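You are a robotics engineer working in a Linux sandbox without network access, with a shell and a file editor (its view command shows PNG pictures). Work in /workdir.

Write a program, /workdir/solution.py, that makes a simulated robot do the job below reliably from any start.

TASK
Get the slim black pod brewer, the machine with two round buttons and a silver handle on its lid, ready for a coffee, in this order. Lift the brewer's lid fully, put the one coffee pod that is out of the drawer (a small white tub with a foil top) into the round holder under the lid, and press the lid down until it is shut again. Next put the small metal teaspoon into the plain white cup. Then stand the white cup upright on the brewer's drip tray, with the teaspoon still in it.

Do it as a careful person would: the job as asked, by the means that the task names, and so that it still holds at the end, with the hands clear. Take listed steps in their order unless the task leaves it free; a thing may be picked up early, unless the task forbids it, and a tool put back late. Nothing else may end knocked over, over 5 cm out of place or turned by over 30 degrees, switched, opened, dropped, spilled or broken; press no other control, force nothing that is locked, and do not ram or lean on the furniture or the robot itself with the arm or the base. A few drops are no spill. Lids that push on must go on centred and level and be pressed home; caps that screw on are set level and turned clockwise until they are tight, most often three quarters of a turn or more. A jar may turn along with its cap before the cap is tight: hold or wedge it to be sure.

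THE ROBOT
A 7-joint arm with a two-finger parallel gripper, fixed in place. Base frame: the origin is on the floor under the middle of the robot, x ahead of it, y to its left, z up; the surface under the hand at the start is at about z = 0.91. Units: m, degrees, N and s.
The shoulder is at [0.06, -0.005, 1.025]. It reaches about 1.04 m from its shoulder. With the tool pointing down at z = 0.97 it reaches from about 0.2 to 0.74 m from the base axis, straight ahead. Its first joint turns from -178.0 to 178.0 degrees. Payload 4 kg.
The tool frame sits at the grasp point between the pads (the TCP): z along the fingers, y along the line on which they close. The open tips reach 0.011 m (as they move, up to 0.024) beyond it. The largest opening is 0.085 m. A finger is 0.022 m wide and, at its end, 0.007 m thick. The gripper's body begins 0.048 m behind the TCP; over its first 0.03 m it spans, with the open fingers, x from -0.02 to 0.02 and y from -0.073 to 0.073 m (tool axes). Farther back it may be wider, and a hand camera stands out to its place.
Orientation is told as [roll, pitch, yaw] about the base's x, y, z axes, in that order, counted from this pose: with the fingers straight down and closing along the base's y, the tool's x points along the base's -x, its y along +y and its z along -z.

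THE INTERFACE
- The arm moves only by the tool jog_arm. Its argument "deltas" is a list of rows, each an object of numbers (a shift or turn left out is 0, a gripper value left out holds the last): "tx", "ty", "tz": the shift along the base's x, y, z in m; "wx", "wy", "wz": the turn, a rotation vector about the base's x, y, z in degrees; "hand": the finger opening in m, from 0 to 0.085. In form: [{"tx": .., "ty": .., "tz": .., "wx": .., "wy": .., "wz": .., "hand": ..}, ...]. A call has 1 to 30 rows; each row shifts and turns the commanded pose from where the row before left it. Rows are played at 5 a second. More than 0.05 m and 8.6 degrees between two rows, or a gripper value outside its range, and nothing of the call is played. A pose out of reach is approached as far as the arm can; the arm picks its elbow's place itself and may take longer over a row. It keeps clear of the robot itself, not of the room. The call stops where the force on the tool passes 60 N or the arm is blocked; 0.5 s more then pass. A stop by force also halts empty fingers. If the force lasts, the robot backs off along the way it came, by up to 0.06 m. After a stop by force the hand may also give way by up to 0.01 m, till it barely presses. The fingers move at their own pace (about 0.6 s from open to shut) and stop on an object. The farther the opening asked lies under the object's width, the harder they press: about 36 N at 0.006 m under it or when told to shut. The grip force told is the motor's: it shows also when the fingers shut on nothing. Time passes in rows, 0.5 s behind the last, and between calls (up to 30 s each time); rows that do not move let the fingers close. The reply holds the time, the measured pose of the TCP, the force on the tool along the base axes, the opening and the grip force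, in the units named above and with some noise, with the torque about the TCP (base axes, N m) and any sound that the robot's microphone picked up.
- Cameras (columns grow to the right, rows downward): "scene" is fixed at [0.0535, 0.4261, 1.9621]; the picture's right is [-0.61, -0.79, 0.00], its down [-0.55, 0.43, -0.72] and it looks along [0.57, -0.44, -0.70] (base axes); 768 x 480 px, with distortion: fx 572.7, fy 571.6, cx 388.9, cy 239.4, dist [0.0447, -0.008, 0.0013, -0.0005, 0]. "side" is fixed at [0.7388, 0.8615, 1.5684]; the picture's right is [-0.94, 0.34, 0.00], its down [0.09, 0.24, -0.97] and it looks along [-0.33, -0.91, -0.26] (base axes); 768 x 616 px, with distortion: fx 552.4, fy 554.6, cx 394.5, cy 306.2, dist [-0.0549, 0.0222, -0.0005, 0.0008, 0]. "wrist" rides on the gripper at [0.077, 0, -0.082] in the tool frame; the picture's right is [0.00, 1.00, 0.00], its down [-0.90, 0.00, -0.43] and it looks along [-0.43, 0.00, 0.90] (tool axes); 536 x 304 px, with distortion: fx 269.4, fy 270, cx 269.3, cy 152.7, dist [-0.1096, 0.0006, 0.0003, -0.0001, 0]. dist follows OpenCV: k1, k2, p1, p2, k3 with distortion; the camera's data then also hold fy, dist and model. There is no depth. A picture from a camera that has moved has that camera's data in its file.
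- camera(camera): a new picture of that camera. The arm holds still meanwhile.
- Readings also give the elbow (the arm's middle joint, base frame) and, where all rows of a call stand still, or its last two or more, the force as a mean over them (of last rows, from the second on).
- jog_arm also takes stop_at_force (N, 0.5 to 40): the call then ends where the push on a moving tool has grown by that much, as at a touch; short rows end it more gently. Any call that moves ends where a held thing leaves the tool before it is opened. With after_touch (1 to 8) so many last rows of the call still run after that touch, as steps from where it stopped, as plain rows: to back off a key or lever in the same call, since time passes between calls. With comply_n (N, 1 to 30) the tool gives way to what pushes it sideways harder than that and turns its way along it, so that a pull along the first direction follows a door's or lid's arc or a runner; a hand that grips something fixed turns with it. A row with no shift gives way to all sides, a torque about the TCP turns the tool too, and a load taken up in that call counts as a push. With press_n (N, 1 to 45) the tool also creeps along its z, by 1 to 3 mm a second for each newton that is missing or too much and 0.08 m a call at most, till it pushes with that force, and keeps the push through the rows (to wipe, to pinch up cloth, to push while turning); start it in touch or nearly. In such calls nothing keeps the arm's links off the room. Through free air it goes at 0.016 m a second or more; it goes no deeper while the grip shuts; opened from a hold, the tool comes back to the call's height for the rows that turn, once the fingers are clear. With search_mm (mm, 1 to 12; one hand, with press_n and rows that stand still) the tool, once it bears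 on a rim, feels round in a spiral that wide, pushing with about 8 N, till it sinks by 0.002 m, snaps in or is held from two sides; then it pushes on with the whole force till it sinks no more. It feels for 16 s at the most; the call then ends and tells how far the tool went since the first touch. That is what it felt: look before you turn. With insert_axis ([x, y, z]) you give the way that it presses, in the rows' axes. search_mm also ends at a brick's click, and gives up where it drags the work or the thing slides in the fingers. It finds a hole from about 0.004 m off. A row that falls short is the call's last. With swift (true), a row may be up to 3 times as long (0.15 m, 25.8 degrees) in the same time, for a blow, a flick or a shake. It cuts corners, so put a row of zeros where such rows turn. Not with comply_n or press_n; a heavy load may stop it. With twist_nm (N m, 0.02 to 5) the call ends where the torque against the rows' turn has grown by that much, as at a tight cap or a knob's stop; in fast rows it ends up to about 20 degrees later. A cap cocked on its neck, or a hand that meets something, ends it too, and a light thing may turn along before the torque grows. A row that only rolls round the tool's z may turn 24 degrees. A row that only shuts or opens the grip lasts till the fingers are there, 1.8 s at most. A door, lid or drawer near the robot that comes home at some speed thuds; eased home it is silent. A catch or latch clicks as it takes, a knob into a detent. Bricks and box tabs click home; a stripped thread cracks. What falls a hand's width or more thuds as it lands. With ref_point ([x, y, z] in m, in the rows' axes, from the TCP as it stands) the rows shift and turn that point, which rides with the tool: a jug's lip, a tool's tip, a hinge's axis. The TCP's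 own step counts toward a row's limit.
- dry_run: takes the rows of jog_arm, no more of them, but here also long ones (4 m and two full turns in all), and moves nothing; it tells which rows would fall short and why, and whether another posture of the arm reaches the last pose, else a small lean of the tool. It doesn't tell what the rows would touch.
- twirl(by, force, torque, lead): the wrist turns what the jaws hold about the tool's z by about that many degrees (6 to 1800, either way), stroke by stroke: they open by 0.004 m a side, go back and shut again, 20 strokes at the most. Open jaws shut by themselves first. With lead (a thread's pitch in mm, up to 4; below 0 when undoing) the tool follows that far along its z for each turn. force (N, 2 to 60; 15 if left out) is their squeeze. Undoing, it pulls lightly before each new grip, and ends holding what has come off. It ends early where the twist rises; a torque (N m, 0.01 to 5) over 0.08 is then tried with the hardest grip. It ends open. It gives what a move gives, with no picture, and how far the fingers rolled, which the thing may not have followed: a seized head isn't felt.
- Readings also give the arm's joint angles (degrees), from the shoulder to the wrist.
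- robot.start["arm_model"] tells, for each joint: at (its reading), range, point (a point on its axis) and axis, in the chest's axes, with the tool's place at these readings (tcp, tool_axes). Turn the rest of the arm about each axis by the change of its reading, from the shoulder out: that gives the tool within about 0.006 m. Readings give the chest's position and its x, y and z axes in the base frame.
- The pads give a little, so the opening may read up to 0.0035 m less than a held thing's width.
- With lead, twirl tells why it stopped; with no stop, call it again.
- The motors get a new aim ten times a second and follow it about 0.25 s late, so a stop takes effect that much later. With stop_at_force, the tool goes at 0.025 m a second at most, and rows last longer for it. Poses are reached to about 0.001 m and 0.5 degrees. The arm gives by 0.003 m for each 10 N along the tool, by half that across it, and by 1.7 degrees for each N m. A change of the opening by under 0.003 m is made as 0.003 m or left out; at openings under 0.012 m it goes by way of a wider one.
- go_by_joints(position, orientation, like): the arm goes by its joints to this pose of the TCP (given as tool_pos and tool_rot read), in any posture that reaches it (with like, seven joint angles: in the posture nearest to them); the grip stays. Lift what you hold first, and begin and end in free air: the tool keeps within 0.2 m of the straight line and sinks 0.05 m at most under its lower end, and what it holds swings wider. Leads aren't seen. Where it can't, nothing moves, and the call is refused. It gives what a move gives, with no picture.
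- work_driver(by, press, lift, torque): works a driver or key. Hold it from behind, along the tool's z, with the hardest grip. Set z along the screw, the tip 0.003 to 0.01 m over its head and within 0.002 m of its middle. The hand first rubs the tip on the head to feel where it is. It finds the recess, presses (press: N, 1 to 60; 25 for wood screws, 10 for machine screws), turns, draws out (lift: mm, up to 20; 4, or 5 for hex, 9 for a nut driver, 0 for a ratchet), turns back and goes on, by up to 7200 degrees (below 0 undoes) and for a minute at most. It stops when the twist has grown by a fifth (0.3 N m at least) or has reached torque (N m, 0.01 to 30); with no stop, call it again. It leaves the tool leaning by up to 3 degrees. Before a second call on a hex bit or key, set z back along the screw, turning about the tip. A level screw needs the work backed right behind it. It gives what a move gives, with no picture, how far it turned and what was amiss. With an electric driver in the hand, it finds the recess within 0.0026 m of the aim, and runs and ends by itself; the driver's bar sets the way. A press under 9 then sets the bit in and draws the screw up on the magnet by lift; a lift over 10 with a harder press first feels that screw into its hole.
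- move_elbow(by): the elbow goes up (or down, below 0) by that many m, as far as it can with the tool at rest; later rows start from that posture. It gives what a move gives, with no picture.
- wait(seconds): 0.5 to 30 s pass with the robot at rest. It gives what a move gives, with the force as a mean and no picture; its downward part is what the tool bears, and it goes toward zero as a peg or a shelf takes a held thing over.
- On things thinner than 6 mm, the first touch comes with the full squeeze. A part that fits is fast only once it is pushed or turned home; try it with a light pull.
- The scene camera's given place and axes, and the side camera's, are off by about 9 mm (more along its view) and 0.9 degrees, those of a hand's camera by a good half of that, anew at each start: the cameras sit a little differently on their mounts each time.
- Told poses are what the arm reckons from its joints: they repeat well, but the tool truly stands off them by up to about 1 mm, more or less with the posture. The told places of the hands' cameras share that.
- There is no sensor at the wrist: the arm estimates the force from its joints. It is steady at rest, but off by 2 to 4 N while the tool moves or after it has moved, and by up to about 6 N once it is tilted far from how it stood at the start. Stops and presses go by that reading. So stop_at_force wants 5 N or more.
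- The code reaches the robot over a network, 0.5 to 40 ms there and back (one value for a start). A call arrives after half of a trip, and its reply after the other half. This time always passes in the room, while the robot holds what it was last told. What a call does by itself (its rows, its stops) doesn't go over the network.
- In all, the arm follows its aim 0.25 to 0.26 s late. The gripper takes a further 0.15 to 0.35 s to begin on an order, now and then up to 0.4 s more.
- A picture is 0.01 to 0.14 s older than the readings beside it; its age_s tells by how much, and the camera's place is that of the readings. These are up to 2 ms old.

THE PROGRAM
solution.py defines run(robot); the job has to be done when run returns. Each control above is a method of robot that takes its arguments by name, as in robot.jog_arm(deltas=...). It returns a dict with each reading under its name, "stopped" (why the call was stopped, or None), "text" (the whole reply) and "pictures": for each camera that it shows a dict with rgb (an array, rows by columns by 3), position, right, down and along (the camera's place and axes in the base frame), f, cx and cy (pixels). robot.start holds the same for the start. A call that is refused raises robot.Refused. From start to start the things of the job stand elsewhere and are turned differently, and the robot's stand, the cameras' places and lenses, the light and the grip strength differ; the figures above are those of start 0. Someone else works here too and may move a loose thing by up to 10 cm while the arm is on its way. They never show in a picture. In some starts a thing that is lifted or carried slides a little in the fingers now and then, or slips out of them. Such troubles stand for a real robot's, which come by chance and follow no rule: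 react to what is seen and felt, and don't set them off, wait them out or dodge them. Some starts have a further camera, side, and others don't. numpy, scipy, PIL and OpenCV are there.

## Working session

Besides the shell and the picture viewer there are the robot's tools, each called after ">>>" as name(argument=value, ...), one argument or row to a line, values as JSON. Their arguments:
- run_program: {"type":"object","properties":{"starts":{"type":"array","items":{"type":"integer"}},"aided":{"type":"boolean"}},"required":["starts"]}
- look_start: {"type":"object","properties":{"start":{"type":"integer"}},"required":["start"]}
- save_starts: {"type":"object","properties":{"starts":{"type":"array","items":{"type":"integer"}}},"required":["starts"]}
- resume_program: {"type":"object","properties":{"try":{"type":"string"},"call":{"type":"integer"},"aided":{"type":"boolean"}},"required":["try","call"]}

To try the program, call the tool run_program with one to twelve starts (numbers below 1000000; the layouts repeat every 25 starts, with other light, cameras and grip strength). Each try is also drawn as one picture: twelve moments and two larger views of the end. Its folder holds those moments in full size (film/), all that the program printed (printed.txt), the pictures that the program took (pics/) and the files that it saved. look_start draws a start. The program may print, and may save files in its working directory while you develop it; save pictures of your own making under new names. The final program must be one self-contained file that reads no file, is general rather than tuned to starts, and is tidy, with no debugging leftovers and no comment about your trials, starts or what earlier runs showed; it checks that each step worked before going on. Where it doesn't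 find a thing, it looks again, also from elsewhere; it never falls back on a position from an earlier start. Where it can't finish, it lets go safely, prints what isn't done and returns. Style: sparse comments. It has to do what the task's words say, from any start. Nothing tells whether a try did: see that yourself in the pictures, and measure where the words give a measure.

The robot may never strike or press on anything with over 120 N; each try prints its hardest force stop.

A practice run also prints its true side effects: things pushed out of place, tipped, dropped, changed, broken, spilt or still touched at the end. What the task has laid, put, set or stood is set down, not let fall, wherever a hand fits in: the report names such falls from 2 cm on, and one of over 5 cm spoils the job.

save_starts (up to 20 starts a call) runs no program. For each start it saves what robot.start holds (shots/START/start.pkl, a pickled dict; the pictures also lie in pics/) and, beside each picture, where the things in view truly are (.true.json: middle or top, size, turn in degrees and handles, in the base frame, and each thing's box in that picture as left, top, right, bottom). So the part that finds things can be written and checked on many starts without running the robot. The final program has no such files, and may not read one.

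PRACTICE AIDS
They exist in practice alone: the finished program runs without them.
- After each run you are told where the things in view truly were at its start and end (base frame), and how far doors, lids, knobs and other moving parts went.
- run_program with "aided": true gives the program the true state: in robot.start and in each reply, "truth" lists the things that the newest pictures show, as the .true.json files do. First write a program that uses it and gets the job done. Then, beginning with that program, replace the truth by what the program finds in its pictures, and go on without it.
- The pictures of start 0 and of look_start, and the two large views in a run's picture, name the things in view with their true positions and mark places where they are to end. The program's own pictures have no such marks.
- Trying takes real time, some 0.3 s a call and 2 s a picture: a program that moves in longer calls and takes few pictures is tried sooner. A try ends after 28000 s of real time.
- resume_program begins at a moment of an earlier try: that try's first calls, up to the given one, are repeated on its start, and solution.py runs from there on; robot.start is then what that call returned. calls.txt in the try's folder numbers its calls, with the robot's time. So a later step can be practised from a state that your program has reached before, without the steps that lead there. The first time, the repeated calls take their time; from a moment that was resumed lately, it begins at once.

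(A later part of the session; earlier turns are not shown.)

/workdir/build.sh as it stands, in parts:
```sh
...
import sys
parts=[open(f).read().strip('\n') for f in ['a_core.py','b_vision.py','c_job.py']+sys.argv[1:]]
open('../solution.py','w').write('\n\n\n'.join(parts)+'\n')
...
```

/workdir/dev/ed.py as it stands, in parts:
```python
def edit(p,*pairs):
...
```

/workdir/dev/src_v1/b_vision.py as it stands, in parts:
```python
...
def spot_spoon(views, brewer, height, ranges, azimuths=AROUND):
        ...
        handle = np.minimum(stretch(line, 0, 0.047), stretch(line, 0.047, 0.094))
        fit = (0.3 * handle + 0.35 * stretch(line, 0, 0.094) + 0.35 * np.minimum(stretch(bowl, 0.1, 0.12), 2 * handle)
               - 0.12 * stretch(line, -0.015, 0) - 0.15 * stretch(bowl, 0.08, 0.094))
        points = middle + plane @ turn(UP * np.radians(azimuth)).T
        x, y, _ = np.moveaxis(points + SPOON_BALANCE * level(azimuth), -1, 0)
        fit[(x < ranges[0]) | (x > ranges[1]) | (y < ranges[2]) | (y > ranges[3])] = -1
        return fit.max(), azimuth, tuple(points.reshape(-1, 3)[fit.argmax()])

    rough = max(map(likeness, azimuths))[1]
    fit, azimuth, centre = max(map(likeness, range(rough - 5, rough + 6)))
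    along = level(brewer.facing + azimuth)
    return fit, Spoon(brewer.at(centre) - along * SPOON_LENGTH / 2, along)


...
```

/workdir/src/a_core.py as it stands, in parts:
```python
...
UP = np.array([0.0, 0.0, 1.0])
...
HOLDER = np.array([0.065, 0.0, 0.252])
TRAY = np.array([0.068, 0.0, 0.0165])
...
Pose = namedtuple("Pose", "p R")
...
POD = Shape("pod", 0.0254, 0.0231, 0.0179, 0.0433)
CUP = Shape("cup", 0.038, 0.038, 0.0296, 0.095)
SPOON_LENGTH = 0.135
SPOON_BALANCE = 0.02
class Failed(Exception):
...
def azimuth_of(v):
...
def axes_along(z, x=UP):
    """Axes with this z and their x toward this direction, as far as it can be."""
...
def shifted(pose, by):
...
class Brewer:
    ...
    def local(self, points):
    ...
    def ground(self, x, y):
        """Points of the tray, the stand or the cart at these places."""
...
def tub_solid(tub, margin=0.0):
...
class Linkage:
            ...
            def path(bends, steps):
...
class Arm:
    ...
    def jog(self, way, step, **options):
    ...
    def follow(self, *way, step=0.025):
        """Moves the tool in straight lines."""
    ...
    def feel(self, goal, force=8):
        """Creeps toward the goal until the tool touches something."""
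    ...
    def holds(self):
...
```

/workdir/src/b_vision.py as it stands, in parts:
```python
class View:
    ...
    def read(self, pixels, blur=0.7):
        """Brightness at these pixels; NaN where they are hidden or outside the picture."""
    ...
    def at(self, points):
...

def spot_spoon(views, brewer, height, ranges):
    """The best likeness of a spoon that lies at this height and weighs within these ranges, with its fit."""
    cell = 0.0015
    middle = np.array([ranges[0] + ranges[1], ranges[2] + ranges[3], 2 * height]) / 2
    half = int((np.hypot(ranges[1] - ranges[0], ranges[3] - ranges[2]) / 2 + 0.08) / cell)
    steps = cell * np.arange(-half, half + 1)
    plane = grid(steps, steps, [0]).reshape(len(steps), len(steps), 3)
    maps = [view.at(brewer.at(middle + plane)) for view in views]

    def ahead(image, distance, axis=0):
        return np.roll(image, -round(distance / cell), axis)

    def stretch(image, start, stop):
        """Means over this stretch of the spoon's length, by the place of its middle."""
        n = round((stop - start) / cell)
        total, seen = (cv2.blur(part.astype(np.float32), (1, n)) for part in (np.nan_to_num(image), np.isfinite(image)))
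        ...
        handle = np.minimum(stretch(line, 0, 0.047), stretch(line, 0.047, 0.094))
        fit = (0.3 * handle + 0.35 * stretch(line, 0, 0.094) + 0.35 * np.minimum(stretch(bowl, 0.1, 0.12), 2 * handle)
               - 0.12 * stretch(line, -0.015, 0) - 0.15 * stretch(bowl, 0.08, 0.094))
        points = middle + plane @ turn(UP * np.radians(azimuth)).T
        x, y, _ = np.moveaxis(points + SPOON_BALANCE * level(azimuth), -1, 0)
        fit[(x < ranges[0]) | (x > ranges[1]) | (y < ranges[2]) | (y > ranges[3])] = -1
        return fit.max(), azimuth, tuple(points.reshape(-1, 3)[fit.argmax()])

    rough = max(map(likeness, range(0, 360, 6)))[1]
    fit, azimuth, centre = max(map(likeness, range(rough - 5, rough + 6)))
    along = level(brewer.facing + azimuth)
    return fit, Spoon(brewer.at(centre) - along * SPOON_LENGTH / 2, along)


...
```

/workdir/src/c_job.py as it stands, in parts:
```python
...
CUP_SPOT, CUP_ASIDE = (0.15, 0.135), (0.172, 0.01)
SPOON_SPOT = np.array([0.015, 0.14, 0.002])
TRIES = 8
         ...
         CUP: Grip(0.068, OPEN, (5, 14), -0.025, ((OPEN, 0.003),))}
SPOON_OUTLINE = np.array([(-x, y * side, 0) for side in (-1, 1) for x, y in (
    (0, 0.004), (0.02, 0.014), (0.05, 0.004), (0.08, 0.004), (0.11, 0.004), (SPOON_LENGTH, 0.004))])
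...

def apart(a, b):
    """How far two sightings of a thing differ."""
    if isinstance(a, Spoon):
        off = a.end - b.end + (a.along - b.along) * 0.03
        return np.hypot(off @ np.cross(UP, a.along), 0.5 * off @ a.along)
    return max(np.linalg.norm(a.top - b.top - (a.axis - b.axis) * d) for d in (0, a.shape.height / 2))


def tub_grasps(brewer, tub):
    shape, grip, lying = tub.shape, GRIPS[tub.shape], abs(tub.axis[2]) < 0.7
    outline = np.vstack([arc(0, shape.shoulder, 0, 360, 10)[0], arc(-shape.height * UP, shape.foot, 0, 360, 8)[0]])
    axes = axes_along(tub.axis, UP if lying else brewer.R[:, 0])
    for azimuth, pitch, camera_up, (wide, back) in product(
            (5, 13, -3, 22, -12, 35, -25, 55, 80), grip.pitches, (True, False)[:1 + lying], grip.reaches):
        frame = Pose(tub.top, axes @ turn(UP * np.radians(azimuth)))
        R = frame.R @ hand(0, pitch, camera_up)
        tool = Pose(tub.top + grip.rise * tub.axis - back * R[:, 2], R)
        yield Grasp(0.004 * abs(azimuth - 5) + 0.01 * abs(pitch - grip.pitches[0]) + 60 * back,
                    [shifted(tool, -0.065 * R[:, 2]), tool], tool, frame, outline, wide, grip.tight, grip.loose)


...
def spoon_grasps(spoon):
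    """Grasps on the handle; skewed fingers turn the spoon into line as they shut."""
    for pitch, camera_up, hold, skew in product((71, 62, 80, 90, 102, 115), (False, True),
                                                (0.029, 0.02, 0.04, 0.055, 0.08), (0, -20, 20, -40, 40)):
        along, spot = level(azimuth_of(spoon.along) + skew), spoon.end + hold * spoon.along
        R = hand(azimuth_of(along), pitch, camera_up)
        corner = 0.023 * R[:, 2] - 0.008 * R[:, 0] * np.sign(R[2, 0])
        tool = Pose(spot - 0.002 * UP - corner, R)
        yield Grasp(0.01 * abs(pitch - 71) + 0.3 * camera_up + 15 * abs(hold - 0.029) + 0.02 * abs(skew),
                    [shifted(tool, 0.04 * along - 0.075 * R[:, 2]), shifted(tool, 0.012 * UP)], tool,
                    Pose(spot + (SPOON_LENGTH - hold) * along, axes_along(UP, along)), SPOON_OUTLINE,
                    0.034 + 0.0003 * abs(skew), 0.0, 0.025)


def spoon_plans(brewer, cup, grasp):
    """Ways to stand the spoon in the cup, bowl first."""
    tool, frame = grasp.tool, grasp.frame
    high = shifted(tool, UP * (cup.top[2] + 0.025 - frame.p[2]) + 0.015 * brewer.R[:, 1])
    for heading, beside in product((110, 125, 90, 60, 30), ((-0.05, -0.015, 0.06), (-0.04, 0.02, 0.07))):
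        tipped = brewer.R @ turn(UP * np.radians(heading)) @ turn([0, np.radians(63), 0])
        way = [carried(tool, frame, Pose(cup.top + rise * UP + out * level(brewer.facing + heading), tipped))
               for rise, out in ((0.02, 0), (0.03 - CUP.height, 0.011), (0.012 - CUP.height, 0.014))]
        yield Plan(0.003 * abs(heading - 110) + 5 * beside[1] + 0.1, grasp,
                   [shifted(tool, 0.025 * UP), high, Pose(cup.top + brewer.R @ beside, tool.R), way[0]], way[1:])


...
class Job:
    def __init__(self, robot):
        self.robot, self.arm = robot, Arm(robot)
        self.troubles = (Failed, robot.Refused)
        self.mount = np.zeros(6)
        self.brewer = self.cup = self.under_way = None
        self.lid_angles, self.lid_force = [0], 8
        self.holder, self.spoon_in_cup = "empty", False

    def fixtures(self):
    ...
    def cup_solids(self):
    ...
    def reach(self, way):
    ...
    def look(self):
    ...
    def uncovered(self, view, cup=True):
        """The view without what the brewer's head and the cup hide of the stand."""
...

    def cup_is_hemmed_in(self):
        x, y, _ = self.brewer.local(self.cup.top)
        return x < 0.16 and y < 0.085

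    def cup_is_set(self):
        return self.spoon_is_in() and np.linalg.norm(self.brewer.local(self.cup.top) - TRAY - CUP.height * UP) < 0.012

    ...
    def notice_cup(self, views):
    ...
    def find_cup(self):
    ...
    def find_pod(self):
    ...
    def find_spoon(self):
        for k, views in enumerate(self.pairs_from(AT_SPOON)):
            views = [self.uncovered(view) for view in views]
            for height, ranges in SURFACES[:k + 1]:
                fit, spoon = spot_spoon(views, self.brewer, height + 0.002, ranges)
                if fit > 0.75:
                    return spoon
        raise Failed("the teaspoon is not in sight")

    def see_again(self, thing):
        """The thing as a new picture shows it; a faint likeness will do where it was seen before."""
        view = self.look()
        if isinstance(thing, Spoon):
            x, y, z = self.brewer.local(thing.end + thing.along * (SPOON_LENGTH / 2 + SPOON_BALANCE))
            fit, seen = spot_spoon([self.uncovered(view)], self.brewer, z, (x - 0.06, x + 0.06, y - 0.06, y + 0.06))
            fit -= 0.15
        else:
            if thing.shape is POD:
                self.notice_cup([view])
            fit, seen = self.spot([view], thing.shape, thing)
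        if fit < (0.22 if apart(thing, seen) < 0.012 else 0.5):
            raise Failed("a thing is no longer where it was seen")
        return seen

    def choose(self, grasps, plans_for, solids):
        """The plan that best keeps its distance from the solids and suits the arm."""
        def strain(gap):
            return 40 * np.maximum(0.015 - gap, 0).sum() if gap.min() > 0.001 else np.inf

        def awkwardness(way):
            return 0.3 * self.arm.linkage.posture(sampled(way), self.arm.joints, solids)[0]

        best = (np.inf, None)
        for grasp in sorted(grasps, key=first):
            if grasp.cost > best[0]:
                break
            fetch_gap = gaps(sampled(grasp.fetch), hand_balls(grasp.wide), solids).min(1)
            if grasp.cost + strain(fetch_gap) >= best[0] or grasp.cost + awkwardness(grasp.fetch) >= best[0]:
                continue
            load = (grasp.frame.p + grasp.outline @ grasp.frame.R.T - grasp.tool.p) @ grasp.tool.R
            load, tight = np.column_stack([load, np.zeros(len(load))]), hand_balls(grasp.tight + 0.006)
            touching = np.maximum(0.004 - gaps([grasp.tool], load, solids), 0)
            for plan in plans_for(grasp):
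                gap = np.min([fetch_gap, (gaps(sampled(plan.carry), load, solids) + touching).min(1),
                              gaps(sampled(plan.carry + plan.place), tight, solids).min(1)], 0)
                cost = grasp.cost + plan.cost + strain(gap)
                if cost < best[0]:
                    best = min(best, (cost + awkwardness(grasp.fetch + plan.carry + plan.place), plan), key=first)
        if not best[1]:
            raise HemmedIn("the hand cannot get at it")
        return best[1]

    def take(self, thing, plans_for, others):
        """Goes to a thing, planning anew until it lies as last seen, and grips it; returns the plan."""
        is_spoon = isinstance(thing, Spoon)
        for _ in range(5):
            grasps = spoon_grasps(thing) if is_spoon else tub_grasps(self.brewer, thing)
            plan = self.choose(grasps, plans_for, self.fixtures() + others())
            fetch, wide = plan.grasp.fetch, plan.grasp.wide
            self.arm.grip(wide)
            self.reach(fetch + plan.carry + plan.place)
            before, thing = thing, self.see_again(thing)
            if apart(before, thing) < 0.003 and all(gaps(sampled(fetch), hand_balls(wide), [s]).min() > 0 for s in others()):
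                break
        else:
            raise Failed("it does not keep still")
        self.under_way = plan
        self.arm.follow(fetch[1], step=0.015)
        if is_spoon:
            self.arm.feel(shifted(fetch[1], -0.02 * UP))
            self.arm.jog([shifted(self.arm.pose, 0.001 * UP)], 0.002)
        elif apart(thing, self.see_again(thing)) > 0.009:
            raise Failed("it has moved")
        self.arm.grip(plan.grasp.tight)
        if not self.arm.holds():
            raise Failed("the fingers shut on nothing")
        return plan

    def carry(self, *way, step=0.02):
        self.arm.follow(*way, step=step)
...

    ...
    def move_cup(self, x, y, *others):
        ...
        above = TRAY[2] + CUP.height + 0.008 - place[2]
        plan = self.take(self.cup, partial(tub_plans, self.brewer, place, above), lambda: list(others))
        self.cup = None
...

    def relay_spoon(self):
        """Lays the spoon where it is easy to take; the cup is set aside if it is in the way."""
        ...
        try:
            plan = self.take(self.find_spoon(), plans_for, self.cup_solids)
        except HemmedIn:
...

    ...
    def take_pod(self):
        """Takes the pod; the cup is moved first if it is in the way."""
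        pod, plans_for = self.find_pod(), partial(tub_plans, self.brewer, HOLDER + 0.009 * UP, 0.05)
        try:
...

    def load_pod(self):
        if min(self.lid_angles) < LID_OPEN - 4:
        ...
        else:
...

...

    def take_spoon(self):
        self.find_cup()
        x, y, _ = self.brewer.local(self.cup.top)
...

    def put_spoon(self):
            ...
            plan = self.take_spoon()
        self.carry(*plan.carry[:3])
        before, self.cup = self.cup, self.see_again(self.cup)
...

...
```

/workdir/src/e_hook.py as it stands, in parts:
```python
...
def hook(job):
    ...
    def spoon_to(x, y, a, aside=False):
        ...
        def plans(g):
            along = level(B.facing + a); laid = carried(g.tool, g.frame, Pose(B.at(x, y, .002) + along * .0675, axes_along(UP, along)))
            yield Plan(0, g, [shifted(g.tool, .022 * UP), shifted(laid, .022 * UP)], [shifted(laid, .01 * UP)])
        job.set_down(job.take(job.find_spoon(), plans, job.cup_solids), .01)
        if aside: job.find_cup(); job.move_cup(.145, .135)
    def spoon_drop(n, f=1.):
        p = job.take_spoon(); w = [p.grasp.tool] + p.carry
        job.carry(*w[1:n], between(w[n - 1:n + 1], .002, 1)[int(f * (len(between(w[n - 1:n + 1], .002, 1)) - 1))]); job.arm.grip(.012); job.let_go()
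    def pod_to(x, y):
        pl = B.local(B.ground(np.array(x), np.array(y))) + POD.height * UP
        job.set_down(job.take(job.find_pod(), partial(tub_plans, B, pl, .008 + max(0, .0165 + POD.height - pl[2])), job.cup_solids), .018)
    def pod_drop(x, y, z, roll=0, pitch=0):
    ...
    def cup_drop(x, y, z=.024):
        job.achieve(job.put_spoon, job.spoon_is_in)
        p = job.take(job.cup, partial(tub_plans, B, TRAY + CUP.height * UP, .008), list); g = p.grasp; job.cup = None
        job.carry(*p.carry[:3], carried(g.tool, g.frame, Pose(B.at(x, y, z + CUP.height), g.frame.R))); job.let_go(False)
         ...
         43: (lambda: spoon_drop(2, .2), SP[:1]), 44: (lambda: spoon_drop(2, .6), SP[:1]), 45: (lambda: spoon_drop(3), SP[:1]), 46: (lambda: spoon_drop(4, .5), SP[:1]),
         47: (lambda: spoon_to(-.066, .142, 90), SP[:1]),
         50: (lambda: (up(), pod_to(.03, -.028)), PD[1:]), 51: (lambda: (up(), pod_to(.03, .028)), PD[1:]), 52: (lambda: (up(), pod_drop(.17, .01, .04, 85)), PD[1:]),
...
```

```bash
cd /workdir && python - <<'E'
import sys;sys.path.insert(0,'dev')
from ed import edit
edit('b_vision.py',
('ranges):\n    """The best likeness of a spoon that lies at this height','ranges, azimuths=range(0, 360, 6)):\n    """The best likeness of a spoon that lies at this height'),
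('max(map(likeness, range(0, 360, 6)))','max(map(likeness, azimuths))'),
('maps = [view.at(brewer.at(middle + plane)) for view in views]','maps = [view.at(brewer.at(middle + plane + 0.004 * UP)) for view in views]'))
edit('c_job.py',
('self.brewer, height + 0.002, ranges)','self.brewer, height, ranges)'),
('SPOON_SPOT = np.array([0.015, 0.14, 0.002])','SPOON_SPOT = (0.015, 0.14, 0)'),
('tool = Pose(spot - 0.002 * UP - corner, R)','tool = Pose(spot - corner, R)'),
('Pose(spot + (SPOON_LENGTH - hold) * along, axes_along(UP, along)), SPOON_OUTLINE,','Pose(spot + (SPOON_LENGTH - hold) * along, axes_along(UP, along)), SPOON_OUTLINE,'),
('SPOON_OUTLINE = np.array([(-x, y * side, 0)','SPOON_OUTLINE = np.array([(-x, y * side, 0.002)'),
('self.brewer = self.cup = self.under_way = None','self.brewer = self.cup = self.under_way = self.missed_spoon = None'),
(('    def see_again(self','    def choose(self'),'''    def see_again(self, tub):
        """The tub as a new picture shows it; a faint likeness will do where it was seen before."""
        view = self.look()
        if tub.shape is POD:
            self.notice_cup([view])
        fit, seen = self.spot([view], tub.shape, tub)
        if fit < (0.22 if apart(tub, seen) < 0.012 else 0.5):
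            raise Failed(f"the {tub.shape.name} is no longer where it was seen")
        return seen

    def confirm_spoon(self, spoon):
        """Steel can look dark from above, so a spoon that is missed here and then found in the same place counts."""
        x, y, z = self.brewer.local(spoon.end + spoon.along * (SPOON_LENGTH / 2 + SPOON_BALANCE))
        fit = spot_spoon([self.uncovered(self.look())], self.brewer, z, (x - 0.01, x + 0.01, y - 0.01, y + 0.01),
                         [round(azimuth_of(spoon.along @ self.brewer.R))])[0]
        if fit < 0.4 and not (self.missed_spoon and np.linalg.norm(self.missed_spoon.end - spoon.end) < 0.01):
            self.missed_spoon = spoon
            raise Failed("the teaspoon is no longer where it was seen")

'''),
(('def apart','def tub_grasps'),'''def apart(a, b):
    """How far two sightings of a tub differ."""
    return max(np.linalg.norm(a.top - b.top - (a.axis - b.axis) * d) for d in (0, a.shape.height / 2))


'''),
(('    def take(self','    def carry(self'),'''    def approach(self, grasps, plans_for, others):
        plan = self.choose(grasps, plans_for, self.fixtures() + others)
        self.arm.grip(plan.grasp.wide)
        self.reach(plan.grasp.fetch + plan.carry + plan.place)
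        return plan

    def close_in(self, plan):
        self.under_way = plan
        self.arm.follow(plan.grasp.fetch[1], step=0.015)

    def grip(self, plan):
        self.arm.grip(plan.grasp.tight)
        if not self.arm.holds():
            raise Failed("the fingers shut on nothing")
        return plan

    def take_tub(self, tub, place, above, *others):
        """Goes to a tub, planning anew until it and the cup are as last seen, and grips it; returns the plan."""
        for _ in range(5):
            plan = self.approach(tub_grasps(self.brewer, tub), partial(tub_plans, self.brewer, place, above),
                                 self.cup_solids() if tub.shape is POD else list(others))
            before, cup = tub, self.cup
            tub = self.see_again(tub)
            if apart(before, tub) < 0.003 and (cup is self.cup or cup and apart(cup, self.cup) < 0.006):
                break
        else:
            raise Failed("it does not keep still")
        self.close_in(plan)
        if apart(tub, self.see_again(tub)) > 0.009:
            raise Failed("it has moved")
        return self.grip(plan)

    def take_spoon(self, plans_for):
        spoon = self.find_spoon()
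        plan = self.approach(spoon_grasps(spoon), plans_for, self.cup_solids())
        self.confirm_spoon(spoon)
        self.close_in(plan)
        self.arm.feel(shifted(plan.grasp.tool, -0.008 * UP))
        self.arm.jog([shifted(self.arm.pose, 0.001 * UP)], 0.002)
        return self.grip(plan)

'''),
('plan = self.take(self.cup, partial(tub_plans, self.brewer, place, above), lambda: list(others))','plan = self.take_tub(self.cup, place, above, *others)'),
('self.take(self.find_spoon(), plans_for, self.cup_solids)','self.take_spoon(plans_for)'),
(('        pod, plans_for = self.find_pod()','    def load_pod'),'''        for last in (False, True):
            pod = self.find_pod()
            try:
                return self.take_tub(pod, HOLDER + 0.009 * UP, 0.05)
            except HemmedIn:
                spot = CUP_SPOT if self.brewer.local(pod.top)[1] < 0.06 else CUP_ASIDE
                if last or not self.cup or self.cup_is_near(*spot):
                    raise
                self.move_cup(*spot, tub_solid(pod))

'''),
(('    def take_spoon(self):\n        self.find_cup()','        self.carry(*plan.carry[:3])'),'''    def take_spoon_for_cup(self):
        self.find_cup()
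        if not self.cup_is_near(*CUP_SPOT):
            self.move_cup(*CUP_SPOT)
            self.find_cup()
        return self.take_spoon(partial(spoon_plans, self.brewer, self.cup))

    def put_spoon(self):
        try:
            plan = self.take_spoon_for_cup()
        except HemmedIn:
            self.relay_spoon()
            plan = self.take_spoon_for_cup()
'''),
('    def cup_is_hemmed_in(self):','''    def cup_is_near(self, x, y, within=0.025):
        place = self.brewer.ground(np.array(x), np.array(y)) + CUP.height * UP
        return self.cup.axis[2] > 0.99 and np.linalg.norm(self.cup.top - place) < within

    def cup_is_hemmed_in(self):'''),
('np.linalg.norm(self.brewer.local(self.cup.top) - TRAY - CUP.height * UP) < 0.012','self.cup_is_near(*TRAY[:2], 0.012)'),
('(0.02, 0), (0.03 - CUP.height, 0.011), (0.012 - CUP.height, 0.014)','(0.02, 0), (0.03 - CUP.height, 0.012), (0.011 - CUP.height, 0.015)'))
edit('e_hook.py',('B.at(x, y, .002)','B.at(x, y, 0)'),('job.take(job.find_spoon(), plans, job.cup_solids)','job.take_spoon(plans)'),('p = job.take_spoon(); w','p = job.take_spoon_for_cup(); w'),
('job.take(job.find_pod(), partial(tub_plans, B, pl, .008 + max(0, .0165 + POD.height - pl[2])), job.cup_solids), .018)','job.take_tub(job.find_pod(), pl, .008 + max(0, .0165 + POD.height - pl[2])), .018)'),
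('job.take(job.cup, partial(tub_plans, B, TRAY + CUP.height * UP, .008), list)','job.take_tub(job.cup, TRAY + CUP.height * UP, .008)'),('spoon_to(-.066, .142, 90)','spoon_to(-.06, .146, 86)'))
s=open('dev/lg.sh').read().replace("""r' (jog|go_) .*\\] +[a-zA-Z]',l) and 'feel' not in l and 'touch' not in l""","""r' (jog|go_) .*q \\[.*\\] +[a-zA-Z]',l) and not l.strip().startswith('feel')""")
open('dev/lg.sh','w').write(s)
E
./build.sh d_log.py e_hook.py; dev/lg.sh 020_start1126 | cut -c1-300
```

```text
== 020_start1126
spoon 0.987 spoon([0.013 0.137 0.001] 3) | plan(0.07 az 93 pitch 71) | spoon 0.876 spoon([0.017 0.137 0.001] -2) | STOP:  thud | *{teaspoon: [0.093 0.154 0.002] 3 0} | put_spoon | spoon 0.873 spoon([0.09 0.153 0.001] 4) |  !! HemmedIn('the hand cannot get at it') | relay_spoon | spoon 0.894 spoon([0
```

>>> run_program(
  starts=[1250,1276,1302,1325,1351,1377,1400],
  aided=true,
)

```text
start 1250: the program ran to its end; ended at 88 s after 51 calls; force stops 0; side effects: none; picture: runs/021_start1250/film.png
truly, at the start (base frame, m): brewer lid middle [0.642, 0.171, 1.272], turned to 0.0 degrees (shut 0.0, open 80.0); dark roast pod middle [0.615, 0.198, 1.043], turned 135.0 degrees; teaspoon middle [0.573, 0.049, 1.007], turned 135.0 degrees; coffee cup middle [0.481, 0.141, 1.053], turned 135.0 degrees; brewer's drip tray top [0.631, 0.182, 1.022], turned 135.0 degrees; dishwasher tablet middle [0.468, -0.154, 0.922], turned 135.0 degrees; dishwasher tablet middle [0.511, -0.197, 0.922], turned 135.0 degrees; dishwasher tablet middle [0.437, -0.185, 0.922], turned 135.0 degrees; tablet tray middle [0.474, -0.191, 0.922], turned 135.0 degrees; dishwasher tablet middle [0.479, -0.228, 0.922], turned 135.0 degrees; pod stand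 middle [0.606, 0.118, 0.962], turned -135.0 degrees; pod brewer middle [0.679, 0.134, 1.131], turned -135.0 degrees; blue tumbler middle [0.339, -0.339, 0.992], turned 135.0 degrees; brewer tank middle [0.734, 0.079, 1.25], turned -135.0 degrees; pod drawer middle [0.564, 0.161, 0.939], slid to 0.0 (shut 0.0, open 0.25); large cup button middle [0.614, 0.168, 1.286], slid to -0.0 (shut 0.0, open 0.002)
truly, at the end (base frame, m): brewer lid middle [0.664, 0.149, 1.342], turned to 79.8 degrees (shut 0.0, open 80.0); dark roast pod middle [0.633, 0.179, 1.229], turned 148.0 degrees; teaspoon middle [0.573, 0.049, 1.007], turned 135.0 degrees; coffee cup middle [0.455, 0.141, 1.053], turned 170.0 degrees; brewer's drip tray top [0.631, 0.182, 1.022], turned 135.0 degrees; large cup button middle [0.656, 0.126, 1.362], slid to -0.0 (shut 0.0, open 0.002); small cup button middle [0.688, 0.157, 1.362], slid to -0.0 (shut 0.0, open 0.002); brewer tank middle [0.734, 0.079, 1.25], turned -135.0 degrees; ice button middle [0.773, 0.337, 1.18], slid to -0.0 (shut 0.0, open 0.002); ice maker lid middle [0.846, 0.264, 1.241], turned to -0.0 degrees (shut 0.0, open 85.0); pod brewer middle [0.679, 0.134, 1.131], turned -135.0 degrees; garlic jar middle [0.663, 0.154, 1.677], turned -150.0 degrees; chili paste jar middle [0.584, 0.075, 1.675], turned -150.0 degrees; oregano jar middle [0.62, 0.118, 1.693], turned -150.0 degrees; salt canister middle [0.721, 0.198, 1.694], turned -150.0 degrees; garlic paste jar middle [0.542, 0.033, 1.68], turned -150.0 degrees
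truly, parts that move: brewer lid turns from 0 (shut) to 80 (open) degrees: 0 at the start, 0 to 80 on the way, 79.8 at the end; pod drawer slides from 0 (shut) to 250 (open) mm: 0 at the start, 0 to 0 on the way, 0 at the end; large cup button slides from 0 (shut) to 2 (open) mm: -0 at the start, -0 to -0 on the way, -0 at the end; small cup button slides from 0 (shut) to 2 (open) mm: -0 at the start, -0 to -0 on the way, -0 at the end; ice button slides from 0 (shut) to 2 (open) mm: -0 at the start, -0 to -0 on the way, -0 at the end; ice maker lid turns from 0 (shut) to 85 (open) degrees: -0 at the start, -0 to -0 on the way, -0 at the end
--- set up 50
[True]

start 1276: the program crashed; ended at 40 s after 27 calls; force stops 0; side effects: none; picture: runs/021_start1276/film.png
truly, at the start (base frame, m): brewer lid middle [0.571, 0.1, 1.272], turned to 0.0 degrees (shut 0.0, open 80.0); dark roast pod middle [0.544, 0.127, 1.043], turned 135.0 degrees; teaspoon middle [0.502, -0.021, 1.007], turned 135.0 degrees; coffee cup middle [0.41, 0.071, 1.053], turned 135.0 degrees; brewer's drip tray top [0.56, 0.112, 1.022], turned 135.0 degrees; pod brewer middle [0.608, 0.064, 1.131], turned -135.0 degrees; dishwasher tablet middle [0.397, -0.225, 0.922], turned 135.0 degrees; pod stand middle [0.536, 0.048, 0.962], turned -135.0 degrees; dishwasher tablet middle [0.44, -0.267, 0.922], turned 135.0 degrees; tablet tray middle [0.403, -0.262, 0.922], turned 135.0 degrees; brewer tank middle [0.663, 0.008, 1.25], turned -135.0 degrees; dishwasher tablet middle [0.366, -0.256, 0.922], turned 135.0 degrees; dishwasher tablet middle [0.409, -0.298, 0.922], turned 135.0 degrees; large cup button middle [0.543, 0.098, 1.286], slid to -0.0 (shut 0.0, open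 0.002); pod drawer middle [0.493, 0.09, 0.939], slid to 0.0 (shut 0.0, open 0.25); coffee pod box middle [0.727, -0.122, 1.332], turned -135.0 degrees
truly, at the end (base frame, m): brewer lid middle [0.593, 0.079, 1.342], turned to 80.0 degrees (shut 0.0, open 80.0); dark roast pod middle [0.544, 0.127, 1.043], turned 135.0 degrees; brewer top [0.562, 0.109, 1.207], turned -135.0 degrees; teaspoon middle [0.502, -0.021, 1.007], turned 135.0 degrees; coffee cup middle [0.41, 0.071, 1.053], turned 135.0 degrees; brewer's drip tray top [0.56, 0.112, 1.022], turned 135.0 degrees; pod drawer middle [0.493, 0.09, 0.939], slid to 0.0 (shut 0.0, open 0.25); white cloth middle [0.431, 0.353, 0.921], its own corners [[0.406, 0.457, 0.921], [0.406, 0.456, 0.923], [0.516, 0.292, 0.923], [0.518, 0.293, 0.921]], 58% lying open; pod stand middle [0.536, 0.048, 0.962], turned -135.0 degrees; pod brewer middle [0.608, 0.064, 1.131], turned -135.0 degrees; ice button middle [0.702, 0.267, 1.18], slid to -0.0 (shut 0.0, open 0.002); sealed water jug middle [0.613, 0.419, 1.047], turned -135.0 degrees; large cup button middle [0.585, 0.055, 1.362], slid to -0.0 (shut 0.0, open 0.002); small cup button middle [0.616, 0.086, 1.362], slid to -0.0 (shut 0.0, open 0.002); brewer tank middle [0.663, 0.008, 1.25], turned -135.0 degrees; ice maker lid middle [0.776, 0.193, 1.241], turned to -0.0 degrees (shut 0.0, open 85.0)
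truly, parts that move: brewer lid turns from 0 (shut) to 80 (open) degrees: 0 at the start, 0 to 80 on the way, 80 at the end; large cup button slides from 0 (shut) to 2 (open) mm: -0 at the start, -0 to -0 on the way, -0 at the end; pod drawer slides from 0 (shut) to 250 (open) mm: 0 at the start, 0 to 0 on the way, 0 at the end; small cup button slides from 0 (shut) to 2 (open) mm: -0 at the start, -0 to -0 on the way, -0 at the end; ice button slides from 0 (shut) to 2 (open) mm: -0 at the start, -0 to -0 on the way, -0 at the end; ice maker lid turns from 0 (shut) to 85 (open) degrees: -0 at the start, -0 to -0 on the way, -0 at the end
Traceback (most recent call last):
  File "solution.py", line 1410, in run
    try: G.get('hook', lambda job: None)(job); job.work()
         ~~~~~~~~~~~~~~~~~~~~~~~~~~~~~~~^^^^^
  File "solution.py", line 1456, in hook
    C[k][0](); print('--- set up', k); job.cup = None if k < 63 else job.cup
    ~~~~~~~^^
  File "solution.py", line 1449, in <lambda>
    50: (lambda: (up(), pod_to(.03, -.028)), PD[1:]), 51: (lambda: (up(), pod_to(.03, .028)), PD[1:]), 52: (lambda: (up(), pod_drop(.17, .01, .04, 85)), PD[1:]),
                                                                          ~~~~~~^^^^^^^^^^^
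  File "solution.py", line 1433, in pod_to
    job.set_down(job.take_tub(job.find_pod(), pl, .008 + max(0, .0165 + POD.height - pl[2])), .018)
                 ~~~~~~~~~~~~^^^^^^^^^^^^^^^^^^^^^^^^^^^^^^^^^^^^^^^^^^^^^^^^^^^^^^^^^^^^^^^
  File "solution.py", line 1159, in take_tub
    plan = self.approach(tub_grasps(self.brewer, tub), partial(tub_plans, self.brewer, place, above),
  File "solution.py", line 1141, in approach
    plan = self.choose(grasps, plans_for, self.fixtures() + others)
  File "solution.py", line 1401, in g
    try: r = f(*a, **k)
             ~^^^^^^^^^
  File "solution.py", line 1137, in choose
    raise HemmedIn("the hand cannot get at it")
<run_path>.HemmedIn: the hand cannot get at it

start 1302: the program crashed; ended at 62 s after 37 calls; force stops 0; side effects: dark roast pod is still touched; pod stand is still touched; picture: runs/021_start1302/film.png
truly, at the start (base frame, m): brewer lid middle [0.483, 0.425, 1.272], turned to 0.0 degrees (shut 0.0, open 80.0); dark roast pod middle [0.445, 0.425, 1.043], turned -180.0 degrees; teaspoon middle [0.52, 0.29, 1.007], turned -180.0 degrees; coffee cup middle [0.39, 0.29, 1.053], turned 180.0 degrees; brewer's drip tray top [0.467, 0.425, 1.022], turned 180.0 degrees; dishwasher tablet middle [0.59, 0.072, 0.922], turned -180.0 degrees; dishwasher tablet middle [0.59, 0.028, 0.922], turned -180.0 degrees; tablet tray middle [0.62, 0.05, 0.922], turned -180.0 degrees; dishwasher tablet middle [0.65, 0.072, 0.922], turned -180.0 degrees; dishwasher tablet middle [0.65, 0.028, 0.922], turned -180.0 degrees; decaf pod middle [0.37, 0.292, 0.95], turned -100.0 degrees; blue tumbler middle [0.629, -0.15, 0.992], turned 180.0 degrees; pod stand middle [0.495, 0.363, 0.962], turned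 -90.0 degrees; pod drawer middle [0.435, 0.362, 0.939], slid to 0.0 (shut 0.0, open 0.25); pod brewer middle [0.535, 0.425, 1.131], turned -90.0 degrees; hazelnut pod middle [0.37, 0.362, 0.95], turned -140.0 degrees
truly, at the end (base frame, m): brewer lid middle [0.513, 0.425, 1.342], turned to 79.9 degrees (shut 0.0, open 80.0); dark roast pod middle [0.369, 0.39, 1.056], turned 180.0 degrees; brewer top [0.47, 0.425, 1.207], turned -90.0 degrees; teaspoon middle [0.52, 0.29, 1.007], turned 180.0 degrees; coffee cup middle [0.39, 0.29, 1.053], turned 180.0 degrees; brewer's drip tray top [0.467, 0.425, 1.022], turned 180.0 degrees; hazelnut pod middle [0.37, 0.362, 0.95], turned -140.0 degrees; pod drawer middle [0.435, 0.362, 0.939], slid to 0.0 (shut 0.0, open 0.25); decaf pod middle [0.37, 0.292, 0.95], turned -100.0 degrees; pod stand middle [0.495, 0.363, 0.962], turned -90.0 degrees; pod brewer middle [0.535, 0.425, 1.131], turned -90.0 degrees; ice button middle [0.458, 0.635, 1.18], slid to -0.0 (shut 0.0, open 0.002); sealed water jug middle [0.287, 0.68, 1.047], turned -90.0 degrees; ice maker middle [0.565, 0.635, 1.072], turned -90.0 degrees; brewer tank middle [0.613, 0.425, 1.25], turned -90.0 degrees; large cup button middle [0.525, 0.403, 1.362], slid to -0.0 (shut 0.0, open 0.002)
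truly, parts that move: brewer lid turns from 0 (shut) to 80 (open) degrees: 0 at the start, 0 to 80 on the way, 79.9 at the end; pod drawer slides from 0 (shut) to 250 (open) mm: 0 at the start, 0 to 0 on the way, 0 at the end; large cup button slides from 0 (shut) to 2 (open) mm: -0 at the start, -0 to -0 on the way, -0 at the end; small cup button slides from 0 (shut) to 2 (open) mm: -0 at the start, -0 to -0 on the way, -0 at the end; ice button slides from 0 (shut) to 2 (open) mm: -0 at the start, -0 to -0 on the way, -0 at the end; ice maker lid turns from 0 (shut) to 85 (open) degrees: -0 at the start, -0 to -0 on the way, -0 at the end
Traceback (most recent call last):
  File "solution.py", line 1410, in run
    try: G.get('hook', lambda job: None)(job); job.work()
         ~~~~~~~~~~~~~~~~~~~~~~~~~~~~~~~^^^^^
  File "solution.py", line 1456, in hook
    C[k][0](); print('--- set up', k); job.cup = None if k < 63 else job.cup
    ~~~~~~~^^
  File "solution.py", line 1449, in <lambda>
    50: (lambda: (up(), pod_to(.03, -.028)), PD[1:]), 51: (lambda: (up(), pod_to(.03, .028)), PD[1:]), 52: (lambda: (up(), pod_drop(.17, .01, .04, 85)), PD[1:]),
                                                                                                                           ~~~~~~~~^^^^^^^^^^^^^^^^^^^
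  File "solution.py", line 1437, in pod_drop
    job.carry(*p.carry[:2], carried(g.tool, g.frame, Pose(B.at(.17, y, .13), R)), carried(g.tool, g.frame, Pose(B.at(x, y, z), R))); job.let_go(False)
    ~~~~~~~~~^^^^^^^^^^^^^^^^^^^^^^^^^^^^^^^^^^^^^^^^^^^^^^^^^^^^^^^^^^^^^^^^^^^^^^^^^^^^^^^^^^^^^^^^^^^^^^^^^^^^^^^^^^^^^^^^^^^^^^
  File "solution.py", line 1182, in carry
    self.arm.follow(*way, step=step)
    ~~~~~~~~~~~~~~~^^^^^^^^^^^^^^^^^
  File "solution.py", line 393, in follow
    raise Failed(self.state["stopped"] or "the arm fell short")
<run_path>.Failed: the arm fell short

start 1325: the program ran to its end; ended at 76 s after 48 calls; force stops 0; side effects: none; picture: runs/021_start1325/film.png
truly, at the start (base frame, m): brewer lid middle [0.642, 0.171, 1.272], turned to 0.0 degrees (shut 0.0, open 80.0); dark roast pod middle [0.615, 0.198, 1.043], turned 135.0 degrees; teaspoon middle [0.573, 0.049, 1.007], turned 135.0 degrees; coffee cup middle [0.481, 0.141, 1.053], turned 135.0 degrees; brewer's drip tray top [0.631, 0.182, 1.022], turned 135.0 degrees; dishwasher tablet middle [0.468, -0.154, 0.922], turned 135.0 degrees; dishwasher tablet middle [0.511, -0.197, 0.922], turned 135.0 degrees; dishwasher tablet middle [0.437, -0.185, 0.922], turned 135.0 degrees; tablet tray middle [0.474, -0.191, 0.922], turned 135.0 degrees; dishwasher tablet middle [0.479, -0.228, 0.922], turned 135.0 degrees; pod stand middle [0.606, 0.118, 0.962], turned -135.0 degrees; pod brewer middle [0.679, 0.134, 1.131], turned -135.0 degrees; blue tumbler middle [0.339, -0.339, 0.992], turned 135.0 degrees; brewer tank middle [0.734, 0.079, 1.25], turned -135.0 degrees; pod drawer middle [0.564, 0.161, 0.939], slid to 0.0 (shut 0.0, open 0.25); large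 cup button middle [0.614, 0.168, 1.286], slid to -0.0 (shut 0.0, open 0.002)
truly, at the end (base frame, m): brewer lid middle [0.664, 0.15, 1.342], turned to 79.9 degrees (shut 0.0, open 80.0); dark roast pod middle [0.634, 0.18, 1.229], turned -179.0 degrees; teaspoon middle [0.573, 0.049, 1.007], turned 135.0 degrees; coffee cup middle [0.481, 0.141, 1.053], turned 135.0 degrees; brewer's drip tray top [0.631, 0.183, 1.022], turned 135.0 degrees; large cup button middle [0.656, 0.126, 1.362], slid to -0.0 (shut 0.0, open 0.002); small cup button middle [0.687, 0.158, 1.362], slid to -0.0 (shut 0.0, open 0.002); brewer tank middle [0.734, 0.079, 1.25], turned -135.0 degrees; ice button middle [0.773, 0.337, 1.18], slid to -0.0 (shut 0.0, open 0.002); ice maker lid middle [0.846, 0.264, 1.241], turned to -0.0 degrees (shut 0.0, open 85.0); pod brewer middle [0.679, 0.135, 1.131], turned -135.0 degrees; garlic jar middle [0.663, 0.154, 1.677], turned -150.0 degrees; chili paste jar middle [0.584, 0.075, 1.675], turned -150.0 degrees; oregano jar middle [0.62, 0.118, 1.693], turned -150.0 degrees; salt canister middle [0.721, 0.198, 1.694], turned -150.0 degrees; garlic paste jar middle [0.542, 0.033, 1.68], turned -150.0 degrees
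truly, parts that move: brewer lid turns from 0 (shut) to 80 (open) degrees: 0 at the start, 0 to 80 on the way, 79.9 at the end; pod drawer slides from 0 (shut) to 250 (open) mm: 0 at the start, 0 to 0 on the way, 0 at the end; large cup button slides from 0 (shut) to 2 (open) mm: -0 at the start, -0 to -0 on the way, -0 at the end; small cup button slides from 0 (shut) to 2 (open) mm: -0 at the start, -0 to -0 on the way, -0 at the end; ice button slides from 0 (shut) to 2 (open) mm: -0 at the start, -0 to -0 on the way, -0 at the end; ice maker lid turns from 0 (shut) to 85 (open) degrees: -0 at the start, -0 to -0 on the way, -0 at the end
--- set up 53
[True]

start 1351: the program ran to its end; ended at 354 s after 169 calls; force stops 0; side effects: none; picture: runs/021_start1351/film.png
truly, at the start (base frame, m): brewer lid middle [0.571, 0.1, 1.272], turned to 0.0 degrees (shut 0.0, open 80.0); dark roast pod middle [0.544, 0.127, 1.043], turned 135.0 degrees; teaspoon middle [0.502, -0.021, 1.007], turned 135.0 degrees; coffee cup middle [0.41, 0.071, 1.053], turned 135.0 degrees; brewer's drip tray top [0.56, 0.112, 1.022], turned 135.0 degrees; pod brewer middle [0.608, 0.064, 1.131], turned -135.0 degrees; dishwasher tablet middle [0.397, -0.225, 0.922], turned 135.0 degrees; pod stand middle [0.536, 0.048, 0.962], turned -135.0 degrees; dishwasher tablet middle [0.44, -0.267, 0.922], turned 135.0 degrees; tablet tray middle [0.403, -0.262, 0.922], turned 135.0 degrees; brewer tank middle [0.663, 0.008, 1.25], turned -135.0 degrees; dishwasher tablet middle [0.366, -0.256, 0.922], turned 135.0 degrees; dishwasher tablet middle [0.409, -0.298, 0.922], turned 135.0 degrees; large cup button middle [0.543, 0.098, 1.286], slid to -0.0 (shut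 0.0, open 0.002); pod drawer middle [0.493, 0.09, 0.939], slid to 0.0 (shut 0.0, open 0.25); coffee pod box middle [0.727, -0.122, 1.332], turned -135.0 degrees
truly, at the end (base frame, m): brewer lid middle [0.593, 0.079, 1.342], turned to 80.0 degrees (shut 0.0, open 80.0); dark roast pod middle [0.456, 0.286, 0.945], turned 1.0 degrees; teaspoon middle [0.502, -0.021, 1.007], turned 135.0 degrees; coffee cup middle [0.41, 0.071, 1.053], turned 135.0 degrees; brewer's drip tray top [0.56, 0.112, 1.022], turned 135.0 degrees; large cup button middle [0.585, 0.056, 1.362], slid to -0.0 (shut 0.0, open 0.002); small cup button middle [0.617, 0.087, 1.362], slid to -0.0 (shut 0.0, open 0.002); brewer tank middle [0.663, 0.009, 1.25], turned -135.0 degrees; ice button middle [0.702, 0.267, 1.18], slid to -0.0 (shut 0.0, open 0.002); ice maker lid middle [0.776, 0.193, 1.241], turned to -0.0 degrees (shut 0.0, open 85.0); pod brewer middle [0.608, 0.064, 1.131], turned -135.0 degrees; garlic jar middle [0.593, 0.083, 1.677], turned -150.0 degrees; chili paste jar middle [0.513, 0.004, 1.675], turned -150.0 degrees; oregano jar middle [0.549, 0.047, 1.693], turned -150.0 degrees; salt canister middle [0.651, 0.127, 1.694], turned -150.0 degrees; garlic paste jar middle [0.471, -0.038, 1.68], turned -150.0 degrees
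truly, parts that move: brewer lid turns from 0 (shut) to 80 (open) degrees: 0 at the start, 0 to 80 on the way, 80 at the end; large cup button slides from 0 (shut) to 2 (open) mm: -0 at the start, -0 to -0 on the way, -0 at the end; pod drawer slides from 0 (shut) to 250 (open) mm: 0 at the start, 0 to 0 on the way, 0 at the end; small cup button slides from 0 (shut) to 2 (open) mm: -0 at the start, -0 to -0 on the way, -0 at the end; ice button slides from 0 (shut) to 2 (open) mm: -0 at the start, -0 to -0 on the way, -0 at the end; ice maker lid turns from 0 (shut) to 85 (open) degrees: -0 at the start, -0 to -0 on the way, -0 at the end
--- set up 54
load pod: the pod is not in sight
load pod: the pod is not in sight
load pod: the pod is not in sight
load pod: the pod is not in sight
load pod: the pod is not in sight
load pod: the pod is not in sight
load pod: the pod is not in sight
load pod: the pod is not in sight
[False]

start 1377: the program crashed; ended at 51 s after 34 calls; force stops 0; side effects: none; picture: runs/021_start1377/film.png
truly, at the start (base frame, m): brewer lid middle [0.483, 0.425, 1.272], turned to 0.0 degrees (shut 0.0, open 80.0); dark roast pod middle [0.445, 0.425, 1.043], turned -180.0 degrees; teaspoon middle [0.52, 0.29, 1.007], turned -180.0 degrees; coffee cup middle [0.39, 0.29, 1.053], turned 180.0 degrees; brewer's drip tray top [0.467, 0.425, 1.022], turned 180.0 degrees; dishwasher tablet middle [0.59, 0.072, 0.922], turned -180.0 degrees; dishwasher tablet middle [0.59, 0.028, 0.922], turned -180.0 degrees; tablet tray middle [0.62, 0.05, 0.922], turned -180.0 degrees; dishwasher tablet middle [0.65, 0.072, 0.922], turned -180.0 degrees; dishwasher tablet middle [0.65, 0.028, 0.922], turned -180.0 degrees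; blue tumbler middle [0.629, -0.15, 0.992], turned 180.0 degrees; pod stand middle [0.495, 0.363, 0.962], turned -90.0 degrees; pod drawer middle [0.435, 0.362, 0.939], slid to 0.0 (shut 0.0, open 0.25); pod brewer middle [0.535, 0.425, 1.131], turned -90.0 degrees; large cup button middle [0.465, 0.403, 1.286], slid to -0.0 (shut 0.0, open 0.002); brewer tank middle [0.613, 0.425, 1.25], turned -90.0 degrees
truly, at the end (base frame, m): brewer lid middle [0.513, 0.425, 1.342], turned to 80.0 degrees (shut 0.0, open 80.0); dark roast pod middle [0.504, 0.429, 1.043], turned 178.0 degrees; teaspoon middle [0.52, 0.29, 1.007], turned 180.0 degrees; coffee cup middle [0.39, 0.29, 1.053], turned 180.0 degrees; brewer's drip tray top [0.467, 0.424, 1.022], turned -180.0 degrees; pod stand middle [0.495, 0.363, 0.962], turned -90.0 degrees; pod brewer middle [0.535, 0.425, 1.131], turned -90.0 degrees; pod drawer middle [0.435, 0.362, 0.939], slid to 0.0 (shut 0.0, open 0.25); ice button middle [0.458, 0.635, 1.18], slid to -0.0 (shut 0.0, open 0.002); brewer tank middle [0.613, 0.425, 1.25], turned -90.0 degrees; ice maker middle [0.565, 0.635, 1.072], turned -90.0 degrees; white cloth middle [0.205, 0.504, 0.921], its own corners [[0.114, 0.56, 0.921], [0.115, 0.559, 0.923], [0.308, 0.522, 0.923], [0.309, 0.523, 0.921]], 58% lying open; sealed water jug middle [0.287, 0.68, 1.047], turned -90.0 degrees; ice maker lid middle [0.562, 0.635, 1.241], turned to -0.0 degrees (shut 0.0, open 85.0); small cup button middle [0.525, 0.447, 1.362], slid to -0.0 (shut 0.0, open 0.002); large cup button middle [0.525, 0.403, 1.362], slid to -0.0 (shut 0.0, open 0.002)
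truly, parts that move: brewer lid turns from 0 (shut) to 80 (open) degrees: 0 at the start, 0 to 80 on the way, 80 at the end; pod drawer slides from 0 (shut) to 250 (open) mm: 0 at the start, 0 to 0 on the way, 0 at the end; large cup button slides from 0 (shut) to 2 (open) mm: -0 at the start, -0 to -0 on the way, -0 at the end; small cup button slides from 0 (shut) to 2 (open) mm: -0 at the start, -0 to -0 on the way, -0 at the end; ice button slides from 0 (shut) to 2 (open) mm: -0 at the start, -0 to -0 on the way, -0 at the end; ice maker lid turns from 0 (shut) to 85 (open) degrees: -0 at the start, -0 to -0 on the way, -0 at the end
Traceback (most recent call last):
  File "solution.py", line 1410, in run
    try: G.get('hook', lambda job: None)(job); job.work()
         ~~~~~~~~~~~~~~~~~~~~~~~~~~~~~~~^^^^^
  File "solution.py", line 1456, in hook
    C[k][0](); print('--- set up', k); job.cup = None if k < 63 else job.cup
    ~~~~~~~^^
  File "solution.py", line 1450, in <lambda>
    53: (lambda: (up(), pod_drop(.17, 0, .14)), PD[1:]), 54: (lambda: (up(), pod_drop(.16, 0, .22)), PD[1:]), 55: (lambda: (up(), pod_drop(.1, 0, .08, 70)), PD[1:]),
                                                                                                                                  ~~~~~~~~^^^^^^^^^^^^^^^^
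  File "solution.py", line 1435, in pod_drop
    p = job.take_pod(); g = p.grasp
  File "solution.py", line 1238, in take_pod
    return self.take_tub(pod, HOLDER + 0.009 * UP, 0.05)
           ~~~~~~~~~~~~~^^^^^^^^^^^^^^^^^^^^^^^^^^^^^^^^
  File "solution.py", line 1169, in take_tub
    raise Failed("it has moved")
<run_path>.Failed: it has moved

start 1400: the program ran to its end; ended at 81 s after 52 calls; force stops 0; side effects: none; picture: runs/021_start1400/film.png
truly, at the start (base frame, m): brewer lid middle [0.642, 0.171, 1.272], turned to 0.0 degrees (shut 0.0, open 80.0); dark roast pod middle [0.615, 0.198, 1.043], turned 135.0 degrees; teaspoon middle [0.573, 0.049, 1.007], turned 135.0 degrees; coffee cup middle [0.481, 0.141, 1.053], turned 135.0 degrees; brewer's drip tray top [0.631, 0.182, 1.022], turned 135.0 degrees; dishwasher tablet middle [0.468, -0.154, 0.922], turned 135.0 degrees; dishwasher tablet middle [0.511, -0.197, 0.922], turned 135.0 degrees; dishwasher tablet middle [0.437, -0.185, 0.922], turned 135.0 degrees; tablet tray middle [0.474, -0.191, 0.922], turned 135.0 degrees; dishwasher tablet middle [0.479, -0.228, 0.922], turned 135.0 degrees; pod stand middle [0.606, 0.118, 0.962], turned -135.0 degrees; pod brewer middle [0.679, 0.134, 1.131], turned -135.0 degrees; blue tumbler middle [0.339, -0.339, 0.992], turned 135.0 degrees; brewer tank middle [0.734, 0.079, 1.25], turned -135.0 degrees; pod drawer middle [0.564, 0.161, 0.939], slid to 0.0 (shut 0.0, open 0.25); large cup button middle [0.614, 0.168, 1.286], slid to -0.0 (shut 0.0, open 0.002)
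truly, at the end (base frame, m): brewer lid middle [0.663, 0.15, 1.342], turned to 79.9 degrees (shut 0.0, open 80.0); dark roast pod middle [0.633, 0.18, 1.229], turned 139.0 degrees; teaspoon middle [0.573, 0.049, 1.007], turned 135.0 degrees; coffee cup middle [0.481, 0.141, 1.053], turned 135.0 degrees; brewer's drip tray top [0.631, 0.183, 1.022], turned 135.0 degrees; large cup button middle [0.656, 0.126, 1.362], slid to -0.0 (shut 0.0, open 0.002); small cup button middle [0.687, 0.157, 1.362], slid to -0.0 (shut 0.0, open 0.002); brewer tank middle [0.734, 0.079, 1.25], turned -135.0 degrees; ice button middle [0.773, 0.337, 1.18], slid to -0.0 (shut 0.0, open 0.002); ice maker lid middle [0.846, 0.264, 1.241], turned to -0.0 degrees (shut 0.0, open 85.0); pod brewer middle [0.679, 0.134, 1.131], turned -135.0 degrees; garlic jar middle [0.663, 0.154, 1.677], turned -150.0 degrees; chili paste jar middle [0.584, 0.075, 1.675], turned -150.0 degrees; oregano jar middle [0.62, 0.118, 1.693], turned -150.0 degrees; salt canister middle [0.721, 0.198, 1.694], turned -150.0 degrees; garlic paste jar middle [0.542, 0.033, 1.68], turned -150.0 degrees
truly, parts that move: brewer lid turns from 0 (shut) to 80 (open) degrees: 0 at the start, 0 to 80 on the way, 79.9 at the end; pod drawer slides from 0 (shut) to 250 (open) mm: 0 at the start, 0 to 0 on the way, 0 at the end; large cup button slides from 0 (shut) to 2 (open) mm: -0 at the start, -0 to -0 on the way, -0 at the end; small cup button slides from 0 (shut) to 2 (open) mm: -0 at the start, -0 to -0 on the way, -0 at the end; ice button slides from 0 (shut) to 2 (open) mm: -0 at the start, -0 to -0 on the way, -0 at the end; ice maker lid turns from 0 (shut) to 85 (open) degrees: -0 at the start, -0 to -0 on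 the way, -0 at the end; dishwasher start button slides from 0 (shut) to 2 (open) mm: -0 at the start, -0 to -0 on the way, -0 at the end
--- set up 56
[True]
```

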